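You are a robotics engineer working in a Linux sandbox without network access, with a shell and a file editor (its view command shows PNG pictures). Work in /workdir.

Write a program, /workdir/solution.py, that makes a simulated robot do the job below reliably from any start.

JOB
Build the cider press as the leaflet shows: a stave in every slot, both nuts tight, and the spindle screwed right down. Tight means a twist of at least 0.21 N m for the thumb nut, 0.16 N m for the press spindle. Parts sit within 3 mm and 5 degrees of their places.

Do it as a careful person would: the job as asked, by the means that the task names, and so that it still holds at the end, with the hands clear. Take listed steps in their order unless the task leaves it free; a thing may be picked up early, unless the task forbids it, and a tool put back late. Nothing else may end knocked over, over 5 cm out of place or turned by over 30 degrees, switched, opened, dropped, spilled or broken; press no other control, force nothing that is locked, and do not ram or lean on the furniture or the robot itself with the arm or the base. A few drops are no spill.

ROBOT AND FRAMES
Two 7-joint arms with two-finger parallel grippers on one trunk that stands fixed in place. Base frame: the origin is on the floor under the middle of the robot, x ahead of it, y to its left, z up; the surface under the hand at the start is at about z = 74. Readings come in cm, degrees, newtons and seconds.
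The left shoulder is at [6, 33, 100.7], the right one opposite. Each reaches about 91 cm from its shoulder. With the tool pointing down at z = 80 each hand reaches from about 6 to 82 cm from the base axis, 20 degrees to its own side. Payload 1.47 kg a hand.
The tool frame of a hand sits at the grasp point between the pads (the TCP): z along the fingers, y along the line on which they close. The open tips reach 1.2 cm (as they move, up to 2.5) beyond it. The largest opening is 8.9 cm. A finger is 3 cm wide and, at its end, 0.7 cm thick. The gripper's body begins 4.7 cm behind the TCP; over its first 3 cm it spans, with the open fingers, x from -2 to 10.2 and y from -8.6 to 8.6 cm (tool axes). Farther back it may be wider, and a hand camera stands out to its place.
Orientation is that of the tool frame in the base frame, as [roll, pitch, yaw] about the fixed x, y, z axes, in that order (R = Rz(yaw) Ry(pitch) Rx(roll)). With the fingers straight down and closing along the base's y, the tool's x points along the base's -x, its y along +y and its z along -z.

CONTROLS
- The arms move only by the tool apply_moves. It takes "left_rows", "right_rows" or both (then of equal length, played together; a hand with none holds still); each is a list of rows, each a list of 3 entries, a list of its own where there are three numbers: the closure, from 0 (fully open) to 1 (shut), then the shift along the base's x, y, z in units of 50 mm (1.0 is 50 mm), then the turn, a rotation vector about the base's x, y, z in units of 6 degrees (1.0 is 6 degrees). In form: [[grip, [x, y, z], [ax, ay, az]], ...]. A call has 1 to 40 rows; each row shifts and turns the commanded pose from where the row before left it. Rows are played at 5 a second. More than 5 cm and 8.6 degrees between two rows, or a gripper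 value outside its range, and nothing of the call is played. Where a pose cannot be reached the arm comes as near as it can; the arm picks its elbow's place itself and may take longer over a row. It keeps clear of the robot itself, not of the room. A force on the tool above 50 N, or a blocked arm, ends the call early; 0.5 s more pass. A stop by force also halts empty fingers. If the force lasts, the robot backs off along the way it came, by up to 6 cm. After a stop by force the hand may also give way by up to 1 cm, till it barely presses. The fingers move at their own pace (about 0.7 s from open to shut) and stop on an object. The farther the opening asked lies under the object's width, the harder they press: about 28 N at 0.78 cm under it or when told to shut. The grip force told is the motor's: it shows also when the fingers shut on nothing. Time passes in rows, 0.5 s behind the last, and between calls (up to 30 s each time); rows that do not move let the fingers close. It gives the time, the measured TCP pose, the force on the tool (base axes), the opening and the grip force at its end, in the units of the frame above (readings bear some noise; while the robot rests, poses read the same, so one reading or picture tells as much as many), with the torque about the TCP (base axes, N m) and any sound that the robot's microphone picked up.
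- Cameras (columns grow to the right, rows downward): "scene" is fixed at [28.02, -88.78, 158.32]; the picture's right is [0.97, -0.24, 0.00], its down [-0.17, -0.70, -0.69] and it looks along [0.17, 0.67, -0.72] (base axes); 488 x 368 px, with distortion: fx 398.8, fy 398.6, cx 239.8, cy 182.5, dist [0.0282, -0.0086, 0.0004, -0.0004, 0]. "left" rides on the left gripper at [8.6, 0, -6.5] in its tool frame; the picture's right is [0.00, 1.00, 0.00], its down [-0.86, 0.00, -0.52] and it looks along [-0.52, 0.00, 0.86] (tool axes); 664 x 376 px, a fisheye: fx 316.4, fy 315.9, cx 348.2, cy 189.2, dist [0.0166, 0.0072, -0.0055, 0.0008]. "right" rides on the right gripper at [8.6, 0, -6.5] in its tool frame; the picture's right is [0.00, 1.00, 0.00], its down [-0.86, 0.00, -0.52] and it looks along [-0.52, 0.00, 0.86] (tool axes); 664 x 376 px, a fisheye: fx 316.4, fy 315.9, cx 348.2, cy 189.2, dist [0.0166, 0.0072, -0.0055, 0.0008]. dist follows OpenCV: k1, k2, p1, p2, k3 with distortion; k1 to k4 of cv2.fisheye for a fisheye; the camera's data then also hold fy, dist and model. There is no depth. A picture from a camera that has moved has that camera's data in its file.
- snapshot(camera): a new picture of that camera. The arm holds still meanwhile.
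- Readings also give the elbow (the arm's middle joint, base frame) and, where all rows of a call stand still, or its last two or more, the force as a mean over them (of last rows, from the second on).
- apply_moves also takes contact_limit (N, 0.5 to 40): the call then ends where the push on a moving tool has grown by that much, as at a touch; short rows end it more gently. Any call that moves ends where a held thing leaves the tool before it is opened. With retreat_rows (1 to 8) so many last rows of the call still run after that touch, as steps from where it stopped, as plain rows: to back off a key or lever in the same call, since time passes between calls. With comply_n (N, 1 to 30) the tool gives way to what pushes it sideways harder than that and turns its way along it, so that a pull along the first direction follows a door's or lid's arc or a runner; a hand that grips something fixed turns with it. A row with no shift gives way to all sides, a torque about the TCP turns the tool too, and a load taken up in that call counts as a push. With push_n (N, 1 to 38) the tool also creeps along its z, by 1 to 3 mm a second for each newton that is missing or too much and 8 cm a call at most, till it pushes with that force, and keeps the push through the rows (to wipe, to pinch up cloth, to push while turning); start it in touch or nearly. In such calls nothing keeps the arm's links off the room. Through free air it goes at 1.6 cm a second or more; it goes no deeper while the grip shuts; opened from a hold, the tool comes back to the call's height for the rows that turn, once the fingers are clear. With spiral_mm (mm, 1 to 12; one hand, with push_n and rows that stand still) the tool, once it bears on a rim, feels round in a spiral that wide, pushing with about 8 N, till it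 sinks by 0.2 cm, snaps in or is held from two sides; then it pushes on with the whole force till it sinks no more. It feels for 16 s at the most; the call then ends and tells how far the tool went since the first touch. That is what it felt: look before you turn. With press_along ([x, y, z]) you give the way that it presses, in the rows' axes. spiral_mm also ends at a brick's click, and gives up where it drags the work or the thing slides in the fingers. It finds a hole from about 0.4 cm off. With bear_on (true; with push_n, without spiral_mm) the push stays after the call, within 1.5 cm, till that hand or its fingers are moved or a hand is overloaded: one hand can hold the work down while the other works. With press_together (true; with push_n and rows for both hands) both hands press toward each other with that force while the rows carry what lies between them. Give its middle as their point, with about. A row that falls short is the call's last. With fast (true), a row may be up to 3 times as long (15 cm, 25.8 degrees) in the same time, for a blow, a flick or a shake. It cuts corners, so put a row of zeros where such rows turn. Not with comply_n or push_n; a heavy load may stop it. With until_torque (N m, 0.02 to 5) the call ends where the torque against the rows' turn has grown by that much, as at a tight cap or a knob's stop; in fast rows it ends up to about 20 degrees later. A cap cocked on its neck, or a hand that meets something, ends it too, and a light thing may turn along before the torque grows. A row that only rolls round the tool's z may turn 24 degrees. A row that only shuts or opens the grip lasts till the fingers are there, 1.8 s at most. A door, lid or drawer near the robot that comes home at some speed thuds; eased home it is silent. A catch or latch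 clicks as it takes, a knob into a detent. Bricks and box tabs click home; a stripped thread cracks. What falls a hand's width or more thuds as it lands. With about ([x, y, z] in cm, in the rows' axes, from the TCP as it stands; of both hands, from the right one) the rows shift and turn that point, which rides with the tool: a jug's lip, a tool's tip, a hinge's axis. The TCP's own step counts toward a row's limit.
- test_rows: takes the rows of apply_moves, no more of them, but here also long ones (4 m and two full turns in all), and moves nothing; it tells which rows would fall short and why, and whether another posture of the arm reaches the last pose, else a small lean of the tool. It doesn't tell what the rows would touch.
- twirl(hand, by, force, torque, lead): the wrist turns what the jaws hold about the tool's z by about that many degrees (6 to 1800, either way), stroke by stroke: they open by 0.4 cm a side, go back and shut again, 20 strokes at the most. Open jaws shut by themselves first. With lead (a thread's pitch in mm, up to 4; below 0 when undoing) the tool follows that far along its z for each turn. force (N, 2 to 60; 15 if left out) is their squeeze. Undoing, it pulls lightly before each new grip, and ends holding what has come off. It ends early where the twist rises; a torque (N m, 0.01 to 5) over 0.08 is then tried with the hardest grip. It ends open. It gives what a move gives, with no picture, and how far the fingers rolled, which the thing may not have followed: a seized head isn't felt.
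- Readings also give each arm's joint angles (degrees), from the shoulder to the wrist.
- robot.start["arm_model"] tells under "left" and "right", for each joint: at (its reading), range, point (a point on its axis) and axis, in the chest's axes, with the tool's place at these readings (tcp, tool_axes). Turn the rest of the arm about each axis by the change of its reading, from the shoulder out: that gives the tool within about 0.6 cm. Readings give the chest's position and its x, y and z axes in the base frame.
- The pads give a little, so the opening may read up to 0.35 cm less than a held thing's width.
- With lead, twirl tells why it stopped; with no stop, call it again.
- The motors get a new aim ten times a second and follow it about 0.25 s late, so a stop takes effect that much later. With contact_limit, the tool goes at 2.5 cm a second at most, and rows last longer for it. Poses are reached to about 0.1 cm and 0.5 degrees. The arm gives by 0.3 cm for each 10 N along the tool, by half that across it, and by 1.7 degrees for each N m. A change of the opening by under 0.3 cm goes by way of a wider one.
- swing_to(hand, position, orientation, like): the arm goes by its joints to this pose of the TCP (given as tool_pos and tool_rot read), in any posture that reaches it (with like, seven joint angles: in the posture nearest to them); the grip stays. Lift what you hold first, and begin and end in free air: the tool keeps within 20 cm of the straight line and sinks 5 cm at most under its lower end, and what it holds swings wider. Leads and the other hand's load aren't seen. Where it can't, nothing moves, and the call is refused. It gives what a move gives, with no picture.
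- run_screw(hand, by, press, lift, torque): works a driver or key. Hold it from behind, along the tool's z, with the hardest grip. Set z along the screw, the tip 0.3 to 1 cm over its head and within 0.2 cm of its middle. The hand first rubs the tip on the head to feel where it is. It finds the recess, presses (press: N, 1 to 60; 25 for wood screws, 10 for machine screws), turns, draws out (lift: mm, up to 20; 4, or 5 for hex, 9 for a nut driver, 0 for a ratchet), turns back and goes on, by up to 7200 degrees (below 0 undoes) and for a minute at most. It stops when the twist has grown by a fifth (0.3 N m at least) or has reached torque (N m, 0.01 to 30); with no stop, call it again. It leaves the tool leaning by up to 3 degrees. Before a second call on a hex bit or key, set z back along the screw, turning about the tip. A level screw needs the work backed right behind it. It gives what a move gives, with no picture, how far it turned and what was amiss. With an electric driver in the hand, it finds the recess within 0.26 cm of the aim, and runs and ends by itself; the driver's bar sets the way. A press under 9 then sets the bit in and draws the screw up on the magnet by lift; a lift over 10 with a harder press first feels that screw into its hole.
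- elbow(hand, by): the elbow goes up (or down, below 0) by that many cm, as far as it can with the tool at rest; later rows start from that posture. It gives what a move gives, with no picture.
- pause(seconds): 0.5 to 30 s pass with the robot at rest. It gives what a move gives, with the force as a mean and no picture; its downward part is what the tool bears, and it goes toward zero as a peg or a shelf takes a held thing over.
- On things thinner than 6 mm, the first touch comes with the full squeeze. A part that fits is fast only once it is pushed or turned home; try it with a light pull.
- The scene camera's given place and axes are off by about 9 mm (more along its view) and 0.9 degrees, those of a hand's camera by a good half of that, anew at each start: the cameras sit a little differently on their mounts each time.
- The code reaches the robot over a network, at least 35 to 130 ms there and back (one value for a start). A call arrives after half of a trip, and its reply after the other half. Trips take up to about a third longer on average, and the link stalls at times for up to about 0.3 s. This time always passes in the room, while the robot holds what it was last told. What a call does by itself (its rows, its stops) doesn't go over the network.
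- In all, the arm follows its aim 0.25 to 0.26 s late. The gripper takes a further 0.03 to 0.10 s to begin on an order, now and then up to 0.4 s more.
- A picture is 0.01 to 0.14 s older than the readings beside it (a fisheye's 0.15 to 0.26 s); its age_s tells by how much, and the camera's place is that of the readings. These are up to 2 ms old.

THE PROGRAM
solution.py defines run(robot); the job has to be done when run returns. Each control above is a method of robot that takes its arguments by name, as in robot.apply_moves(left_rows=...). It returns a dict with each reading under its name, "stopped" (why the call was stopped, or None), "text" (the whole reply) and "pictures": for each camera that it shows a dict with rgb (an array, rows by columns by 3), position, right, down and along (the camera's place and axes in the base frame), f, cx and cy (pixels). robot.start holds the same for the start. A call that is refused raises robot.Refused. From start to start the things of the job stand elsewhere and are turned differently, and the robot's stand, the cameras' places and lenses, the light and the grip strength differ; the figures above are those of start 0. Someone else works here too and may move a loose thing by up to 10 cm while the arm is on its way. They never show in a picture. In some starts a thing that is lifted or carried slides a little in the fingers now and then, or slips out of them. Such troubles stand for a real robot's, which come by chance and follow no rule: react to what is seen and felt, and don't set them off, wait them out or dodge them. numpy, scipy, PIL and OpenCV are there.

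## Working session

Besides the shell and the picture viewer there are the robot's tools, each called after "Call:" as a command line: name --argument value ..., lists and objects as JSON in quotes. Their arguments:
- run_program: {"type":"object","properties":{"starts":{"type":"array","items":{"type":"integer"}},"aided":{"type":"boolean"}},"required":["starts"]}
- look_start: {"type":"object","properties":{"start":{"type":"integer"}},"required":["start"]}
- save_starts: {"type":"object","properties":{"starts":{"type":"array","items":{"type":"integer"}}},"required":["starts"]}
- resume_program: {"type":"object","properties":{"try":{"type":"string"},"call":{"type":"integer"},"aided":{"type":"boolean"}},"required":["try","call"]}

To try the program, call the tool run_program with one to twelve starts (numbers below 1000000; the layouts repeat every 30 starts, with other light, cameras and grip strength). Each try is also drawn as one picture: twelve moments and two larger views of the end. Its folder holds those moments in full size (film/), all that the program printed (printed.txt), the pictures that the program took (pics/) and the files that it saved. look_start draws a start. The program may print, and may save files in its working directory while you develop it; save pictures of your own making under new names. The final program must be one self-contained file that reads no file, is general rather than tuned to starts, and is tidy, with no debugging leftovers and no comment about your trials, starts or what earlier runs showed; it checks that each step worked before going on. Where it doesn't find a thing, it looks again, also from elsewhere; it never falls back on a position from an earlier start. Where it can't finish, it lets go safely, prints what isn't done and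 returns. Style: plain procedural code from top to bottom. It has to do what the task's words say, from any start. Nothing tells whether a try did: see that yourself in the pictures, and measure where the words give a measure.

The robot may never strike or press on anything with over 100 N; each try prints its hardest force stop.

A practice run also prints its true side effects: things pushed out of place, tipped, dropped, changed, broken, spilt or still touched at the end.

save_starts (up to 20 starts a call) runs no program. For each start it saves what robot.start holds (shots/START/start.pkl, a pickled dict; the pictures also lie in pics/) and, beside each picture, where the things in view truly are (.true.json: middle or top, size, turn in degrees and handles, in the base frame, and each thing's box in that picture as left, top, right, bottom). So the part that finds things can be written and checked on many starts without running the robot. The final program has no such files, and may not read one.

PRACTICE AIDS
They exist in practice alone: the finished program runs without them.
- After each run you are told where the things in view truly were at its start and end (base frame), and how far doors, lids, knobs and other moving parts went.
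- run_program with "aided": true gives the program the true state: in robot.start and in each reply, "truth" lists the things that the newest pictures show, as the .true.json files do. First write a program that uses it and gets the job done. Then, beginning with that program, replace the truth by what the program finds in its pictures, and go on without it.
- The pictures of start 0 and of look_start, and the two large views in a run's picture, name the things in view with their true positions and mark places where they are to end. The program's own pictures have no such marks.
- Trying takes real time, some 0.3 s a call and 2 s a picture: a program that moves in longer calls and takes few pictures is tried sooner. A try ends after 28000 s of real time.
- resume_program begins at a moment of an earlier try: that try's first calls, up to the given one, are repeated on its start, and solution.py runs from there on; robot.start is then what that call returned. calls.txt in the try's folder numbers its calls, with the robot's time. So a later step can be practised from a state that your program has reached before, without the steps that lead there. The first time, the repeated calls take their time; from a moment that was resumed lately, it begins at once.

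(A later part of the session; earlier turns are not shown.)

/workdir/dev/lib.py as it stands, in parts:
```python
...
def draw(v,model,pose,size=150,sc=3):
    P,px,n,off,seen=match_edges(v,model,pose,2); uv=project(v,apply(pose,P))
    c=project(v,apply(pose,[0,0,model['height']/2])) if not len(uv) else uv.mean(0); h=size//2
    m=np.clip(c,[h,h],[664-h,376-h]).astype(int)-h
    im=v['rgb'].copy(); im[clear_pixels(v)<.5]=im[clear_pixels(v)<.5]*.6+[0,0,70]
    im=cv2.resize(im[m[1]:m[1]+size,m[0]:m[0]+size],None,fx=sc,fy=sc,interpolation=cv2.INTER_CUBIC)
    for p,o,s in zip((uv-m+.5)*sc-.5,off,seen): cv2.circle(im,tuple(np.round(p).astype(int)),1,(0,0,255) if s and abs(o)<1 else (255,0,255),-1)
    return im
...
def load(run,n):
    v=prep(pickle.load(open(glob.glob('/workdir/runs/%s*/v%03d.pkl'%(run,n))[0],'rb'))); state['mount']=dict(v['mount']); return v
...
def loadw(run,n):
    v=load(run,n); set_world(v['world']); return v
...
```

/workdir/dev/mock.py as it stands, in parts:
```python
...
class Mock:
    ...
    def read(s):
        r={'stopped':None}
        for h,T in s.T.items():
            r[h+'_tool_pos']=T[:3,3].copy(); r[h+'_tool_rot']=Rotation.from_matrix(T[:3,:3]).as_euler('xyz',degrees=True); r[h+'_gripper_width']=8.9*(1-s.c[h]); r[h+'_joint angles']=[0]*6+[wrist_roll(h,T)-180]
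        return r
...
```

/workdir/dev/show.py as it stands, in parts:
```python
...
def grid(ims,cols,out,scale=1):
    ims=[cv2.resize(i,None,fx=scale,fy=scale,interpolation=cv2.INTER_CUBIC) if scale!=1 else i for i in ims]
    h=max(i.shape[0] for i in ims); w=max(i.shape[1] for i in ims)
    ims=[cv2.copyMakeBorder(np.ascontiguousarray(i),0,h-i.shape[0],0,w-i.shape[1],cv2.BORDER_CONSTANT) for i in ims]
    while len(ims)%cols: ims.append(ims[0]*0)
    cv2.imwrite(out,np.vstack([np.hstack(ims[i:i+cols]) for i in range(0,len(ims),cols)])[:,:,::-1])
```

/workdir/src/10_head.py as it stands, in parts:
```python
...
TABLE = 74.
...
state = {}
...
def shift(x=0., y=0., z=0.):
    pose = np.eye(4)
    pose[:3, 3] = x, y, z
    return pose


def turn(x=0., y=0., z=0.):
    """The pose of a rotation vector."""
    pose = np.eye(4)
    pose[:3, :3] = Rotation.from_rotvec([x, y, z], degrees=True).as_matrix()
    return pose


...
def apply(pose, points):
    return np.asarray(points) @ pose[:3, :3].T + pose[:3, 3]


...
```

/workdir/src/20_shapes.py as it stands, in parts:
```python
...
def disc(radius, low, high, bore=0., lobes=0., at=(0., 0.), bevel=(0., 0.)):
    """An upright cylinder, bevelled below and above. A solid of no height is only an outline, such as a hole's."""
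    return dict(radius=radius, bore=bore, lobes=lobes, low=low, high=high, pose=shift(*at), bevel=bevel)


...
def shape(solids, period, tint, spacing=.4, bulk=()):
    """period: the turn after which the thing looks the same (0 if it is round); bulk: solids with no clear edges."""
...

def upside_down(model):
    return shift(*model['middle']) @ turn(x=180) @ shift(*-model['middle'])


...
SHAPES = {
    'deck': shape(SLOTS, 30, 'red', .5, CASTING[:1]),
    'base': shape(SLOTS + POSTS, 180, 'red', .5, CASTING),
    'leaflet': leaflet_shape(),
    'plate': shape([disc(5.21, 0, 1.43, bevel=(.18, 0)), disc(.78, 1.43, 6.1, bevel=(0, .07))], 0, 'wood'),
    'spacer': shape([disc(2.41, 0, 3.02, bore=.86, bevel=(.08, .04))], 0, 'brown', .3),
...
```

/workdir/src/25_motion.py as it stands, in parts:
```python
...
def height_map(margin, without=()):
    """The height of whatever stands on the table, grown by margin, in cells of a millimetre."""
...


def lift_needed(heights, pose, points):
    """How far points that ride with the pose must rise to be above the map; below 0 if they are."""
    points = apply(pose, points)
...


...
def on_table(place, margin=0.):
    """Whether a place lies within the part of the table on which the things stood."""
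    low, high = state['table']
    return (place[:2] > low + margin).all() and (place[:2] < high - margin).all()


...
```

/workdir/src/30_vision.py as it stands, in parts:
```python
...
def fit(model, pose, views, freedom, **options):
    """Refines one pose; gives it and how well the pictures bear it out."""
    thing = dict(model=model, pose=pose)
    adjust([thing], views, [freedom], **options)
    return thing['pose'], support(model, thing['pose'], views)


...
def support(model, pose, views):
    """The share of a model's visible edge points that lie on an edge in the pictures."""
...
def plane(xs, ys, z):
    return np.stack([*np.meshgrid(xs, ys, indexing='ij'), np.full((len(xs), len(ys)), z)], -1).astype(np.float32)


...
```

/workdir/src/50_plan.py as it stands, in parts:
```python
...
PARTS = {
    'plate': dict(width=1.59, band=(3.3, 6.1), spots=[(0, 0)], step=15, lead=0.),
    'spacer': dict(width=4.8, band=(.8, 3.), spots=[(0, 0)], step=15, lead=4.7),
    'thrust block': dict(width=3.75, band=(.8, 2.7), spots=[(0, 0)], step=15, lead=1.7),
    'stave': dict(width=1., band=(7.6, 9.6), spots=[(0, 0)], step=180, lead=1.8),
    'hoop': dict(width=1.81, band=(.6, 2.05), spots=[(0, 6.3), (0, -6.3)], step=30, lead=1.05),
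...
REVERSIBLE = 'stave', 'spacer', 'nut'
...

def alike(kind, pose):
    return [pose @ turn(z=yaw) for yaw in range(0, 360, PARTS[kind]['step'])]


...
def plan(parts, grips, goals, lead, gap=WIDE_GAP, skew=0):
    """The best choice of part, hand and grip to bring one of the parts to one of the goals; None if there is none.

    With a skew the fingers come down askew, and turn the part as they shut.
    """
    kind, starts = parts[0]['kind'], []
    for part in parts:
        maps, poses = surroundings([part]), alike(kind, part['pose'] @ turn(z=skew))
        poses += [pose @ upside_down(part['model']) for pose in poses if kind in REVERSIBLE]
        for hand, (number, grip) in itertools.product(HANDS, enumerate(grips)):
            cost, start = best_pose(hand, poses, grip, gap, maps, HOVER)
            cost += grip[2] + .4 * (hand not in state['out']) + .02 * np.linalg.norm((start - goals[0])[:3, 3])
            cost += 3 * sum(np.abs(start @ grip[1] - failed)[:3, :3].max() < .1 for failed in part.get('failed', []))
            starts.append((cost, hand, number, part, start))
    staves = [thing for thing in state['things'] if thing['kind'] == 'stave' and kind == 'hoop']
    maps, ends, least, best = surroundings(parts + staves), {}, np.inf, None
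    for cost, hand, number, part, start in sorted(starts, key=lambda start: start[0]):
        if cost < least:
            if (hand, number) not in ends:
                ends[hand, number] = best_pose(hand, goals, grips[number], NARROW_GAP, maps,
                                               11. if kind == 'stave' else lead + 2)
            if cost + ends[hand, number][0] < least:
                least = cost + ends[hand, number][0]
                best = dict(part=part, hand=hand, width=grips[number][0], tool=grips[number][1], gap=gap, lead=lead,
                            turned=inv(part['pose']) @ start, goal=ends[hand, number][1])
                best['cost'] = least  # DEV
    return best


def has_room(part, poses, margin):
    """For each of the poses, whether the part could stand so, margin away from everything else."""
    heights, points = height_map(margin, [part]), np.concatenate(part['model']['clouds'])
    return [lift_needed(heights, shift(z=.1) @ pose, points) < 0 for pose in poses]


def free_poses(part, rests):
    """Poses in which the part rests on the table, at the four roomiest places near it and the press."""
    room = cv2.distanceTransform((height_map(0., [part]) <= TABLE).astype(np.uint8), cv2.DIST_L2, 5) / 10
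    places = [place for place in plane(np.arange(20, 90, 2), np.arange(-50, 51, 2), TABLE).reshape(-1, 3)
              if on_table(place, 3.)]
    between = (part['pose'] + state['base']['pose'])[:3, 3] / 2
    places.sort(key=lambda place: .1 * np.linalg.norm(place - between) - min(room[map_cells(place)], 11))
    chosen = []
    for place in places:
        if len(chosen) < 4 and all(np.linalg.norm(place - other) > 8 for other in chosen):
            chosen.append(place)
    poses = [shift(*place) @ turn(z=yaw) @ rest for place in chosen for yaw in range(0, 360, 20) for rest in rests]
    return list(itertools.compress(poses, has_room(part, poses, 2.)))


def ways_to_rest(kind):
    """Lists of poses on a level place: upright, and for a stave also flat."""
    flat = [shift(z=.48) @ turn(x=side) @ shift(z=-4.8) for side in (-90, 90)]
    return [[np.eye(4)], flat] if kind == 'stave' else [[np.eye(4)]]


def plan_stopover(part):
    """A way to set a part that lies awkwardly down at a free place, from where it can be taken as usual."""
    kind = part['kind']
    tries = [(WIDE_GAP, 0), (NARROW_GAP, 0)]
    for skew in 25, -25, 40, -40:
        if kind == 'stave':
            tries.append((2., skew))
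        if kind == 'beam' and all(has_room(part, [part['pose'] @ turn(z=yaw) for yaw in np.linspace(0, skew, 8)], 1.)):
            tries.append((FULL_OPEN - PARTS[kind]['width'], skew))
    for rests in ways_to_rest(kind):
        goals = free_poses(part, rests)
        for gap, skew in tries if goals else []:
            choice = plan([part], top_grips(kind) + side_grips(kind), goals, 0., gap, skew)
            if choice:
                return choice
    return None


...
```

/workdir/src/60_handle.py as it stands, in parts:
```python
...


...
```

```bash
# ---------------------------------------------------------------- keeping track of parts

def middle_of(part):
    return apply(part['pose'], part['model']['middle'])


def sight(part, views, half=3.):
    """Finds a standing part again near where it was, a stave by its rack; gives how far it has moved, or None."""
    thing = part.get('rack', part)
    staves = [other for other in state['things'] if other.get('rack') is thing]
    model = rack_shape([stave['at'] for stave in staves]) if staves else part['model']
    before = thing['pose']
    pose = find(model, views, before[:2, 3], (half, half), own=[thing, *staves], expected=before)
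    if pose is None:
        return None
    period, yaw = thing['model']['period'], rotvec(inv(before) @ pose)[2]
    thing['pose'] = pose @ turn(z=-period * round(yaw / period) if period else -yaw)
    for stave in staves:
        stave['pose'] = thing['pose'] @ shift(*stave['at'], 1.)
    corners = model['edges'][:, 0]
    moved = np.linalg.norm(apply(thing['pose'], corners) - apply(before, corners), axis=1).max()
    dev_note('sight', thing['kind'], round(moved, 2), dev_six(thing['pose']))  # DEV
    return moved


def locate(part, views, centre, half):
    """Finds a part in the pictures, however it lies; True if it is there."""
    if 'rack' in part:
        sight(part, views, half)
    model = part['model']
    known = [thing for thing in state['things'] if thing is not part and thing['kind'] not in ('arm base', 'leaflet')]
    poses = hunt(model, views, known, centre, half)
    poses += [pose @ upside_down(model) for pose in poses] + [part['pose']]
    fits = [fit(model, pose, views, [.5, .5, .5, 5, 5, 5], reaches=(3, 2.5, 1.5, 1.5)) for pose in poses]
    pose, borne = max(fits, key=lambda found: found[1] + .03 * found[0][2, 2])
    dev_note('locate', part['kind'], np.array([f[1] for f in fits]), apply(pose, model['middle']), 'tilt', round(np.degrees(np.arccos(pose[2, 2])), 1))  # DEV
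    dev_truth(part, pose)  # DEV
    if borne > .45:
        part['pose'] = pose
        part.pop('rack', None)
    return borne > .45


def look_round(part, place):
    """Looks for a part from all round a place, and then from round the part if that lies farther off."""
    for _ in range(2):
        hand = min(HANDS, key=lambda hand: np.linalg.norm(place - shoulder(hand)) - 10 * (hand in state['out']))
        views = views_round(hand, np.minimum(place, [np.inf, np.inf, TABLE + 7]), 26)
        if len(views) < 2 or not locate(part, views, place, 20.):
            return False
        place, before = middle_of(part), place
        if np.hypot(*(place - before)[:2]) < 10:
            break
    return True


def search(part):
    """Looks for a missing part where it was last, then where it came from, then on the whole table."""
    for hand in state['out']:
        rise(hand, 5.)
    found = look_round(part, middle_of(part)) or look_round(part, part['origin'])
    for turn_number in range(2):
        found = found or (locate(part, overview(turn_number), state['base']['pose'][:3, 3], 60.)
                          and look_round(part, middle_of(part)))
    if not found:
        raise Trouble('the %s is nowhere to be seen' % part['kind'])
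    part['status'] = 'astray'


def fit_height(hand, model, pose, offsets, yaws=(0,)):
    """Measures in a new picture where along the vertical a part is; gives its pose and how well that is borne out."""
    views = [look(hand)]
    pose = best_of(model, [shift(z=z) @ pose @ turn(z=yaw) for z in offsets for yaw in yaws], views)
    freedom = [.03, .03, .2, 0, 0, 5 * (len(yaws) > 1)]
    return fit(model, pose, views, freedom, axes=shift(*pose[:3, 3]), reaches=(2.5, 1.5, 1.5))


def sits(part, goal):
    """Whether the part was seen upright at the goal, or screwed in below it."""
    error = middle_of(part) - apply(goal, part['model']['middle'])
    return np.hypot(*error[:2]) < .25 and -2 < error[2] < .4 and part['pose'][2, 2] > np.cos(np.radians(5))


# ---------------------------------------------------------------- handling parts

TOUCH = 4.


def grasp(choice):
    """Comes down on the chosen part and grips it. A standing part is checked in a picture on the way and below."""
    hand, part, width = choice['hand'], choice['part'], choice['width']
    standing = part['status'] == 'standing'
    part.update(status='missing', origin=middle_of(part))
    use(hand)
    set_fingers(hand, width + choice['gap'])
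    travel(hand, shift(z=HOVER) @ part['pose'] @ choice['turned'] @ choice['tool'])
    moved = sight(part, [look(hand)]) if standing else 0
    if moved is not None and moved < .5:
        tool = part['pose'] @ choice['turned'] @ choice['tool']
        if (move(hand, [shift(z=1.) @ tool], step=.5, contact_limit=TOUCH)
                or move(hand, [tool], step=.3, rest=3, contact_limit=TOUCH)):
            raise Mishap('the fingers touched something on their way down to the %s' % part['kind'])
        moved = sight(part, [look(hand)]) if standing else 0
    if moved is None or moved >= .5:
        part['status'] = 'missing' if moved is None else 'standing'
        raise Mishap('the %s is not where it was' % part['kind'])
    part['grip'] = inv(tool_pose(hand)) @ part['pose'] @ choice['turned']
    dev_note('grip error', dev_six(choice['tool'] @ part['grip']))  # DEV
    part['grip'][1, 3] = inv(choice['tool'])[1, 3]
    set_fingers(hand, 0)
    dev_note('gripped', opening(hand), state['now'][hand + '_gripper_force'], state['now'][hand + '_force'])  # DEV
    if not -.4 < opening(hand) - width < .3:
        set_fingers(hand, width + choice['gap'])
        raise Mishap('the fingers did not close on the %s as expected' % part['kind'])
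    part.pop('rack', None)
    state['held'][hand] = part


def ease_down(hand, target, point):
    """Comes down to the target in guarded steps, till point (tool frame) lies true or something is touched."""
    height = (tool_pose(hand) - target)[2, 3]
    for left in [height] * bool(height > 1.5) + [left for left in (1., .4) if left < height] + [0] * 3:
        aim = shift(z=left) @ target
        stopped = move(hand, [aim], step=.5 if left > .5 else .2, contact_limit=TOUCH)
        error = apply(tool_pose(hand), point) - apply(aim, point)
        if stopped or (left == 0 and np.hypot(*error[:2]) < .06):
            break
    dev_note('   ease', round(left, 1), error, rotvec(tool_pose(hand) @ inv(aim)))  # DEV


def depth_left(part, goal):
    return (part['pose'] - goal)[2, 3]


def slide_in(hand, part, goal, lead):
    """Lowers the held part onto its seat, feeling for the way in where it catches; True once it is there."""
    enough = min(.6 * lead, 1.1) or 1.2
    for _ in range(4):
        rise(hand, -depth_left(part, goal) - .5, step=.13, contact_limit=TOUCH)
        caught = depth_left(part, goal)
        dev_note('slide', round(caught, 2), state['now'][hand + '_force'], state['now'][hand + '_torque'])  # DEV
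        if caught < enough:
            return True
        if part['kind'] == 'stave':
            rise(hand, -caught, step=.1, contact_limit=2 * TOUCH)
        elif lead:
            feel('apply_moves', hand, push_n=8, spiral_mm=3, press_along=[0, 0, -1])
        dev_note('pushed', round(depth_left(part, goal), 2), state['now'][hand + '_force'], state['now']['stopped'])  # DEV
        if depth_left(part, goal) > caught - .25:
            break
    move(hand, [], rest=3)
    pose, borne = fit_height(hand, part['model'], part['pose'], np.arange(-1.5, .1, .07))
    dev_note('slid', round((pose - part['pose'])[2, 3], 2), round(borne, 2))  # DEV
    return borne > .5 and (pose - goal)[2, 3] < .25


def let_go(hand):
    del state['held'][hand]
    set_fingers(hand, opening(hand) + NARROW_GAP)
    rise(hand, 3., rest=3)


def put(hand, goal, lead):
    """Brings the held part over the goal, lines it up, slides it in, lets go and checks it in a picture."""
    part = state['held'][hand]
    travel(hand, shift(z=lead + 1.5) @ goal @ inv(part['grip']))
    for aside in 0, .15, -.15, .3, -.3:
        ease_down(hand, shift(z=lead + .4) @ goal @ shift(aside) @ inv(part['grip']), part['grip'][:3, 3])
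        if slide_in(hand, part, goal, lead):
            break
        rise(hand, lead + 1. - depth_left(part, goal), step=.5, rest=3)
    else:
        raise Mishap('the %s does not go into its place' % part['kind'])
    let_go(hand)
    model = IN_PRESS[part['kind']]
    pose, borne = fit(model, goal, [look(hand)], flat_freedom(model, .3, 2), reaches=(3, 2, 1.5))
    dev_note('check', part['kind'], round(borne, 2), dev_six(inv(goal) @ pose))  # DEV
    part['pose'] = pose
    if borne > .5 and sits(part, goal):
        part['status'] = 'standing'


def set_down(hand):
    """Puts what the hand holds on a free place of the table."""
    call('pause', seconds=1.)
    part = state['held'][hand]
    grip, maps = (opening(hand), inv(part['grip']), 0), surroundings([part])
    for goals in filter(None, (free_poses(part, rests) for rests in ways_to_rest(part['kind']))):
        cost, goal = best_pose(hand, goals, grip, NARROW_GAP, maps, 3.)
        if cost < np.inf:
            return put(hand, goal, 0.)
    raise Trouble('there is no free place for the %s' % part['kind'])


def carry(choice):
    """Takes the chosen part to the chosen goal; a grip that fails is remembered."""
    part = choice['part']
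    dev_note('PLAN', part['kind'], choice['hand'], round(choice['cost'], 1), choice['width'], choice['gap'], 'lead', choice['lead'], 'leans', [round(np.degrees(np.arccos(-(p @ choice['tool'])[2, 2]))) for p in (part['pose'] @ choice['turned'], choice['goal'])], dev_six(choice['goal']))  # DEV
    part.setdefault('failed', []).append(part['pose'] @ choice['turned'] @ choice['tool'])
    grasp(choice)
    put(choice['hand'], choice['goal'], choice['lead'])
    part['failed'].pop()


# ---------------------------------------------------------------- screwing

def screw(part, tight, pitch, torque):
    """Turns a nut or the spindle down, a turn at a time, till it bears the torque at the height tight."""
    kind, model = part['kind'], IN_PRESS[part['kind']]
    grip, maps = top_grips(kind)[0], surroundings([part])
    starts = {hand: best_pose(hand, alike(kind, part['pose']), grip, WIDE_GAP, maps, 3.) for hand in HANDS}
    hand = min(HANDS, key=lambda hand: starts[hand][0] + .4 * (hand not in state['out']))
    use(hand)
    set_fingers(hand, grip[0] + WIDE_GAP)
    travel(hand, shift(z=3.) @ starts[hand][1] @ grip[1])
    part.update(status='missing', origin=middle_of(part), pose=shift(*part['pose'][:3, 3]))
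    stopped = None
    for _ in range(16):
        pose, borne = fit_height(hand, model, part['pose'], np.arange(-.6, .5, .07), range(0, model['period'] or 1, 6))
        dev_note('screw', kind, round(borne, 2), round(pose[2, 3] - tight, 2), dev_six(pose))  # DEV
        if borne < .35:
            raise Mishap('the %s is not seen on its thread' % kind)
        part['pose'] = pose
        if stopped and 'torque' in stopped and abs(pose[2, 3] - tight) < .2:
            rise(hand, 3.)
            return
        # A stop short of the end is a thread that jams: it is eased by half a turn.
        by = -180 if stopped and pose[2, 3] > tight + .2 else 360
        tool = best_pose(hand, alike(kind, pose), grip, WIDE_GAP, maps, 0.)[1] @ grip[1]
        move(hand, [tool], step=.5, contact_limit=TOUCH)
        move(hand, [tool], rest=1)
        stopped = feel('twirl', hand, by=by, lead=np.sign(by) * pitch * 10, torque=torque)['stopped']
        dev_note('twirl', by, stopped, dev_six(inv(tool) @ tool_pose(hand)), state['now'][hand + '_joint angles'][6])  # DEV
        set_fingers(hand, grip[0] + WIDE_GAP)
    raise Trouble('the %s does not come tight' % kind)
E
cat > src/90_run.py <<'E'


# ---------------------------------------------------------------- the job

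def install(kind, goal, thread=None):
    """Brings a part of this kind to the goal, and screws it down if it has a thread. Mishaps are put right."""
    loose = [thing for thing in state['things'] if thing['kind'] == kind and thing['status'] != 'installed']
    for _ in range(24):
        missing = [part for part in loose if part['status'] == 'missing']
        placed = [part for part in loose if sits(part, goal)]
        try:
            if state['held']:
                set_down(*state['held'])
            elif missing:
                search(missing[0])
            elif not placed:
                carry(choose(loose, goal))
            else:
                if thread:
                    screw(placed[0], *thread)
                placed[0]['status'] = 'installed'
                return placed[0]
        except Mishap as mishap:
            print('Trying again, as %s.' % mishap)
            dev_note('MISHAP', mishap)  # DEV
    raise Trouble('the %s is not in its place after many tries' % kind)


def build(undone):
    """The leaflet's steps in their order; each is struck off the list once it is done."""
    base = state['base']['pose']
    plate = install('plate', base @ shift(z=DECK))
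    undone.remove('plate')
    install('spacer', plate['pose'] @ shift(z=1.43))
    undone.remove('spacer')
    install('thrust block', plate['pose'] @ shift(z=4.45))
    undone.remove('thrust block')
    slots = [base @ turn(z=30 * k) @ shift(6, 0, 3) @ turn(z=90) for k in range(12)]
    for slot in sorted(slots, key=lambda slot: -slot[0, 3]):
        install('stave', slot)
    undone.remove('staves')
    install('hoop', base @ shift(z=11.55))
    undone.remove('hoop')
    install('beam', base @ shift(z=15) @ turn(z=90))
    undone.remove('beam')
    for side in 1, -1:
        install('nut', base @ shift(0, side * POST, 18), (TABLE + 17.2, .125, .3))
    undone.remove('nuts')
    install('spindle', base @ shift(z=14.25), (TABLE + 12.72, .4, .24))
    undone.remove('spindle')


def clear_away(homes):
    """Lets go of whatever is still held, on the table if that can be reached, and takes both hands back up."""
    for hand in list(state['held']):
        with contextlib.suppress(Trouble):
            set_down(hand)
        if state['held'].pop(hand, None):
            rise(hand, TABLE - tool_pose(hand)[2, 3], step=.5, contact_limit=TOUCH)
            set_fingers(hand, opening(hand) + NARROW_GAP)
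    for hand in sorted(HANDS, key=lambda hand: hand not in state['out']):
        with contextlib.suppress(Trouble):
            travel(hand, homes[hand])


def run(robot):
    state.clear()
    state.update(robot=robot, now=dict(robot.start), things=[], base=None, held={}, aim={}, out=set(HANDS),
                 closure=dict.fromkeys(HANDS, 0.), mount=dict.fromkeys(HANDS, CAMERA_MOUNT),
                 table=(np.zeros(2), np.zeros(2)), random=np.random.default_rng(0))
    homes = {hand: tool_pose(hand) for hand in HANDS}
    for hand in HANDS:
        add_thing('arm base', shift(*shoulder(hand)[:2], TABLE))
    undone = ['plate', 'spacer', 'thrust block', 'staves', 'hoop', 'beam', 'nuts', 'spindle']
    try:
        survey()
        pickle.dump(dev_world(), open('world.pkl', 'wb'))  # DEV
        build(undone)
        print('The press is built.')
        dev_side_view()  # DEV
    except Trouble as trouble:
        print('Stopping, as %s. Not done: %s.' % (trouble, ', '.join(undone)))
        dev_note('TROUBLE', trouble)  # DEV
    clear_away(homes)
E
python3 - <<'E'
def sub(path, old, new, count=1):
    s=open(path).read(); assert old in s, (path, old); open(path,'w').write(s.replace(old,new,count))
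sub('/workdir/src/10_head.py','import functools\n','import contextlib\nimport functools\n')
sub('/workdir/src/25_motion.py','''def lift_needed(heights, pose, points):
    """How far points that ride with the pose must rise to be above the map; below 0 if they are."""
    points = apply(pose, points)
    cells = np.clip(points[:, :2] * 10 + [100.5, 1000.5], 0, [1499, 1999]).astype(int)
    return (heights[cells[:, 0], cells[:, 1]] - points[:, 2]).max()
''','''def map_cells(points):
    return tuple(np.clip(points[..., :2] * 10 + [100.5, 1000.5], 0, [1499, 1999]).astype(int).T)


def lift_needed(heights, pose, points):
    """How far points that ride with the pose must rise to be above the map; below 0 if they are."""
    points = apply(pose, points)
    return (heights[map_cells(points)] - points[:, 2]).max()
''')
sub('/workdir/src/40_survey.py','''                travel(hand, tool)
                views.append(look(hand))
                break
''','''                with contextlib.suppress(Mishap):
                    travel(hand, tool)
                    views.append(look(hand))
                break
''')
s=open('/workdir/src/05_dev.txt').read()
a=s.index('def dev_truth'); s=s[:a]+'''def dev_truth(part, expected):
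    T = [t for t in state['now'].get('truth') or [] if part['kind'].split()[0] in t['name']]
    if T:
        m = apply(expected, [0, 0, {'thrust block': 1.6}.get(part['kind'], part['model']['edges'][:, 0, 2].max() / 2)])
        t = min(T, key=lambda t: np.linalg.norm(np.array(t['centre']) - m))
        dev_note('   truth', part['kind'], t['centre'], 'off', (np.array(t['centre']) - m), 'tilt', t.get('tilt'))
def dev_side_view():
    hand = list(state['out'])[0]
    set_fingers(hand, 0)
    centre = apply(state['base']['pose'], [0, 0, 12.5])
    heights, points = height_map(2.), np.concatenate(hand_points(0))
    for distance, pitch in itertools.product((18, 21, 24), (38, 30)):
        tool = pointing_down(0, pitch)
        tool = shift(*(centre - apply(tool @ CAMERA_MOUNT, [0, -.25 * distance, distance]))) @ tool
        dev_note('side', distance, pitch, spare_reach(hand, tool), lift_needed(heights, tool, points), wrist_roll(hand, tool))
        if spare_reach(hand, tool) > 1 and lift_needed(heights, tool, points) < 0 and 15 < wrist_roll(hand, tool) < 345:
            with contextlib.suppress(Mishap):
                travel(hand, tool)
                look(hand)
            break
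'''
s=s.replace("closure=dict(state['closure']), out=set(state['out']))","closure=dict(state['closure']), out=set(state['out']), table=state['table'])")
s=s.replace("state['things'].index(v) if False else ","")
open('/workdir/src/05_dev.txt','w').write(s)
for f in 'lib.py','harness.py':
    s=open('/workdir/dev/'+f).read()
    s=s.replace("    state['table tone']=w['tone']\n","    state['table tone']=w['tone']\n    fill(w)\n").replace("    state['table tone'] = w['tone']\n","    state['table tone'] = w['tone']\n    fill(w)\n")
    s+='''def fill(w):
    for t in state['things']: t.setdefault('status', 'installed' if 'home' in t else 'standing')
    P = np.array([t['pose'][:2, 3] for t in state['things'] if t['kind'] not in ('arm base', 'leaflet', 'stave')])
    state['table'] = w.get('table') or (P.min(0), P.max(0)); state['random'] = np.random.default_rng(0)
'''
    if f=='lib.py': s+='def dev_truth(*a): pass\n'
    open('/workdir/dev/'+f,'w').write(s)
E
python3 dev/build.py; sed -i 's/return [a-z]*$/&/' dev/lib.py; cat > dev/hunt_test.py <<'E'
exec(open('/workdir/dev/lib.py').read())
def overlay(v,model,pose,size=130,sc=2):
    c=project(v,apply(pose,model['middle'])); h=size//2
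    m=np.clip(c,[h,h],[664-h,376-h]).astype(int)-h
    P,_=visible_edges(model,(inv(pose)@camera_pose(v))[:3,3]); uv=project(v,apply(pose,P))
    im=cv2.resize(v['rgb'][m[1]:m[1]+size,m[0]:m[0]+size],None,fx=sc,fy=sc,interpolation=cv2.INTER_CUBIC)
    for p in (uv-m+.5)*sc-.5: cv2.circle(im,tuple(np.round(p).astype(int)),0,(0,255,255),-1)
    return im
ims=[]
for run in sys.argv[1:]:
    D=pickle.load(open(glob.glob('runs/%s*/drops.pkl'%run)[0],'rb')); extra=[]
    for d in D:
        loadw(run,d['views'][0]); V=[load(run,n) for n in d['views']]
        part=state['things'][d['index']]; t0=time.time()
        ok=locate(part,V,d['centre'],20.) if not state['things'].extend(extra) else 0
        print(ok,'%.1fs'%(time.time()-t0))
        if ok:
            extra.append(dict(part,status='installed')); part['status']='astray'; t0=time.time()
            state['things']=[t for t in state['things'] if not any(t is e for e in extra)]
            b=state['base']['pose']; g={'plate':shift(z=DECK),'spacer':shift(z=6.2),'thrust block':shift(z=9.2),'hoop':shift(z=11.55),'beam':turn(z=90)@shift(z=15),'nut':shift(0,POST,18),'spindle':shift(z=14.2),'stave':shift(6,0,3)@turn(z=90)}[part['kind']]
            try:
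                c=choose([part],b@g); print('   PLAN',c['hand'],round(c['cost'],1),c['width'],c['gap'],c['lead'],[round(np.degrees(np.arccos(-(p@c['tool'])[2,2]))) for p in (part['pose']@c['turned'],c['goal'])],six(c['goal']),'%.1fs'%(time.time()-t0))
            except Trouble as e: print('   ',e,'%.1fs'%(time.time()-t0))
        ims+=[overlay(v,part['model'],part['pose']) for v in (V*3)[:5:2]]
grid(ims,6,'view/a.png')
E
python3 dev/hunt_test.py 022
```

```text
1434 lines
hunt scores [0.45 0.44 0.44 0.44 0.43]
locate spindle [0.69 0.71 0.67 0.67 0.7  0.65 0.6  0.64 0.6  0.61 0.15] [61.51 -9.83 76.56] tilt 70.7
True 10.5s
    no hand can bring the spindle to its place 2.0s
hunt scores [0.56 0.56 0.56 0.56 0.55]
locate nut [0.83 0.82 0.83 0.83 0.82 0.55 0.56 0.55 0.55 0.55 0.29] [54.84 22.49 74.74] tilt 1.4
True 8.4s
   PLAN left 2.4 2.9 1.6 0.6 [1, 0] [ 58.49  15.38  92.     0.     0.   165.07] 0.6s
hunt scores [0.4  0.4  0.39 0.39 0.39]
locate stave [0.67 0.65 0.68 0.67 0.54 0.68 0.65 0.68 0.68 0.55 0.17] [64.85 -5.84 75.96] tilt 71.5
True 8.3s
   PLAN right 2.1 2.36 1.6 0.0 [5, 20] [ 64.36 -16.51  74.48  20.53 116.4  116.4 ] 2.3s
hunt scores [0.47 0.46 0.46 0.46 0.46]
locate spacer [0.83 0.83 0.82 0.82 0.81 0.83 0.82 0.82 0.82 0.82 0.17] [70.93 -8.9  76.17] tilt 89.0
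True 7.7s
   PLAN right 8.3 4.8 1.6 4.7 [36, 57] [  58.51    4.98   80.2    -0.     -0.   -179.93] 0.2s
hunt scores [0.44 0.44 0.44 0.44 0.44]
locate thrust block [0.76 0.75 0.77 0.75 0.76 0.79 0.78 0.79 0.79 0.79 0.25] [ 58.24 -18.13  75.26] tilt 1.3
True 7.8s
   PLAN right 3.9 3.75 1.6 1.7 [9, 10] [ 58.51   4.98  83.2    0.     0.   150.07] 0.5s
hunt scores [0.56 0.56 0.55 0.55 0.55]
locate stave [0.83 0.84 0.83 0.83 0.83 0.83 0.83 0.83 0.83 0.83 0.08] [62.47  0.37 79.27] tilt 89.9
True 7.5s
   PLAN left 7.9 2.36 1.6 0.0 [57, 33] [ 58.  22.  74.   0.   0. 140.] 0.8s
hunt scores [0.41 0.4  0.36 0.36 0.36]
locate beam [0.75 0.75 0.75 0.75 0.92 0.92 0.92 0.92 0.92 0.75 0.12] [58.16 31.78 75.46] tilt 179.4
True 8.4s
    no hand can bring the beam to its place 1.0s
hunt scores [0.06 0.05 0.05 0.05 0.05]
locate plate [0.2] [ 53.44 -12.5   92.95] tilt 1.1
False 7.3s
hunt scores [0.62 0.62 0.62 0.61 0.61]
locate hoop [0.89 0.9  0.89 0.89 0.88 0.89 0.9  0.89 0.88 0.88 0.12] [66.95 25.27 76.15] tilt 10.4
True 9.4s
   PLAN left 1.1 1.81 1.6 1.05 [4, 10] [ 58.51   4.98  85.55   0.     0.   120.07] 0.5s
```

```bash
cd /workdir && python3 - <<'E'
def sub(path, old, new, count=1):
    s=open(path).read(); assert old in s, (path, old); open(path,'w').write(s.replace(old,new,count))
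s=open('src/50_plan.py').read()
a=s.index('def free_poses'); b=s.index('def plan_stopover')
s=s[:a]+'''def free_places(part):
    """The four roomiest places of the table near the part and the press."""
    room = cv2.distanceTransform((height_map(0., [part]) <= TABLE).astype(np.uint8), cv2.DIST_L2, 5) / 10
    places = [place for place in plane(np.arange(20, 90, 2), np.arange(-50, 51, 2), TABLE).reshape(-1, 3)
              if on_table(place, 3.)]
    between = (part['pose'] + state['base']['pose'])[:3, 3] / 2
    chosen = []
    for place in sorted(places, key=lambda place: .1 * np.linalg.norm(place - between) - min(room[map_cells(place)], 11)):
        if len(chosen) < 4 and all(np.linalg.norm(place - other) > 8 for other in chosen):
            chosen.append(place)
    return chosen


def free_poses(part):
    """Lists of poses for the part at free places: first upright, then tilted as it is now."""
    tilted = shift(*-middle_of(part)) @ part['pose']
    tilted = shift(z=-apply(tilted, part['model']['edges'][:, 0])[:, 2].min()) @ tilted
    places = [shift(*place) @ turn(z=yaw) for place in free_places(part) for yaw in range(0, 360, 20)]
    yield with_room(part, places, 2.)
    yield [pose for place in with_room(part, [place @ tilted for place in places[::3]], 3.)
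           for pose in alike(part['kind'], place, flips=True)]


'''+s[b:]
s=s.replace('''def has_room(part, poses, margin):
    """For each of the poses, whether the part could stand so, margin away from everything else."""
    heights, points = height_map(margin, [part]), np.concatenate(part['model']['clouds'])
    return [lift_needed(heights, shift(z=.1) @ pose, points) < 0 for pose in poses]
''','''def with_room(part, poses, margin):
    """Those of the poses in which the part would be margin away from everything else."""
    heights, points = height_map(margin, [part]), np.concatenate(part['model']['clouds'])
    return [pose for pose in poses if lift_needed(heights, pose, points) < .5]
''')
s=s.replace('''        if kind == 'beam' and all(has_room(part, [part['pose'] @ turn(z=yaw) for yaw in np.linspace(0, skew, 8)], 1.)):
''','''        swept = [part['pose'] @ turn(z=yaw) for yaw in np.linspace(0, skew, 8)]
        if kind == 'beam' and len(with_room(part, swept, 1.)) == len(swept):
''')
s=s.replace('''    for rests in ways_to_rest(kind):
        goals = free_poses(part, rests)
        for gap, skew in tries if goals else []:
''','''    for goals in filter(None, free_poses(part)):
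        for gap, skew in tries:
''')
s=s.replace('''def alike(kind, pose):
    return [pose @ turn(z=yaw) for yaw in range(0, 360, PARTS[kind]['step'])]
''','''def alike(kind, pose, flips=False):
    """The poses that are the same as this one for such a part."""
    poses = [pose @ turn(z=yaw) for yaw in range(0, 360, PARTS[kind]['step'])]
    return poses + [pose @ upside_down(SHAPES[kind]) for pose in poses if flips and kind in REVERSIBLE]
''')
s=s.replace('''alike(kind, part['pose'] @ turn(z=skew))
        poses += [pose @ upside_down(part['model']) for pose in poses if kind in REVERSIBLE]
''','''alike(kind, part['pose'] @ turn(z=skew), flips=True)
''')
open('src/50_plan.py','w').write(s)
sub('src/60_handle.py',"filter(None, (free_poses(part, rests) for rests in ways_to_rest(part['kind'])))","filter(None, free_poses(part))")
sub('src/60_handle.py','''def middle_of(part):
    return apply(part['pose'], part['model']['middle'])


''','')
sub('src/20_shapes.py','''def upside_down(model):''','''def middle_of(thing):
    return apply(thing['pose'], thing['model']['middle'])


def upside_down(model):''')
E
cat > /tmp/t.py <<'E'
exec(open('/workdir/dev/lib.py').read())
D=pickle.load(open(glob.glob('runs/022*/drops.pkl')[0],'rb')); d=D[0]
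loadw('022',d['views'][0]); V=[load('022',n) for n in d['views']]; part=state['things'][d['index']]
locate(part,V,d['centre'],20.); pose=part['pose']
best=[]
for r in np.arange(.9,1.5,.05):
    for lo in np.arange(5.,5.9,.05):
        m=shape([disc(r,lo,6.37)],0,'red',.15); m['edges']=m['edges'][m['edges'][:,0,2]<6]
        best.append((support(m,pose,V),r,lo))
print(np.array(sorted(best)[::-1][:8]))
_,r,lo=max(best)
m=shape([disc(.55, .2, lo), disc(r,lo,6.37), disc(2.45, 6.37, 7.7, lobes=.24, bevel=(.06, .05))], 60, 'red', .3)
print(support(m,pose,V),fit(m,pose@upside_down(m),V,[.5,.5,.5,5,5,5],reaches=(3,2.5,1.5,1.5))[1])
grid([draw(v,m,pose,130,4) for v in V],3,'view/a.png')
E
python3 /tmp/t.py
```

```text
hunt scores [0.45 0.44 0.44 0.44 0.43]
locate spindle [0.69 0.71 0.67 0.67 0.7  0.65 0.6  0.64 0.6  0.61 0.15] [61.51 -9.83 76.56] tilt 70.7
[[0.64 1.25 5.  ]
 [0.64 1.3  5.05]
 [0.61 1.3  5.  ]
 [0.6  1.35 5.1 ]
 [0.58 1.25 5.05]
 [0.57 1.35 5.  ]
 [0.57 1.35 5.05]
 [0.56 1.3  5.1 ]]
0.7092198581560284 0.4938080495356037
```

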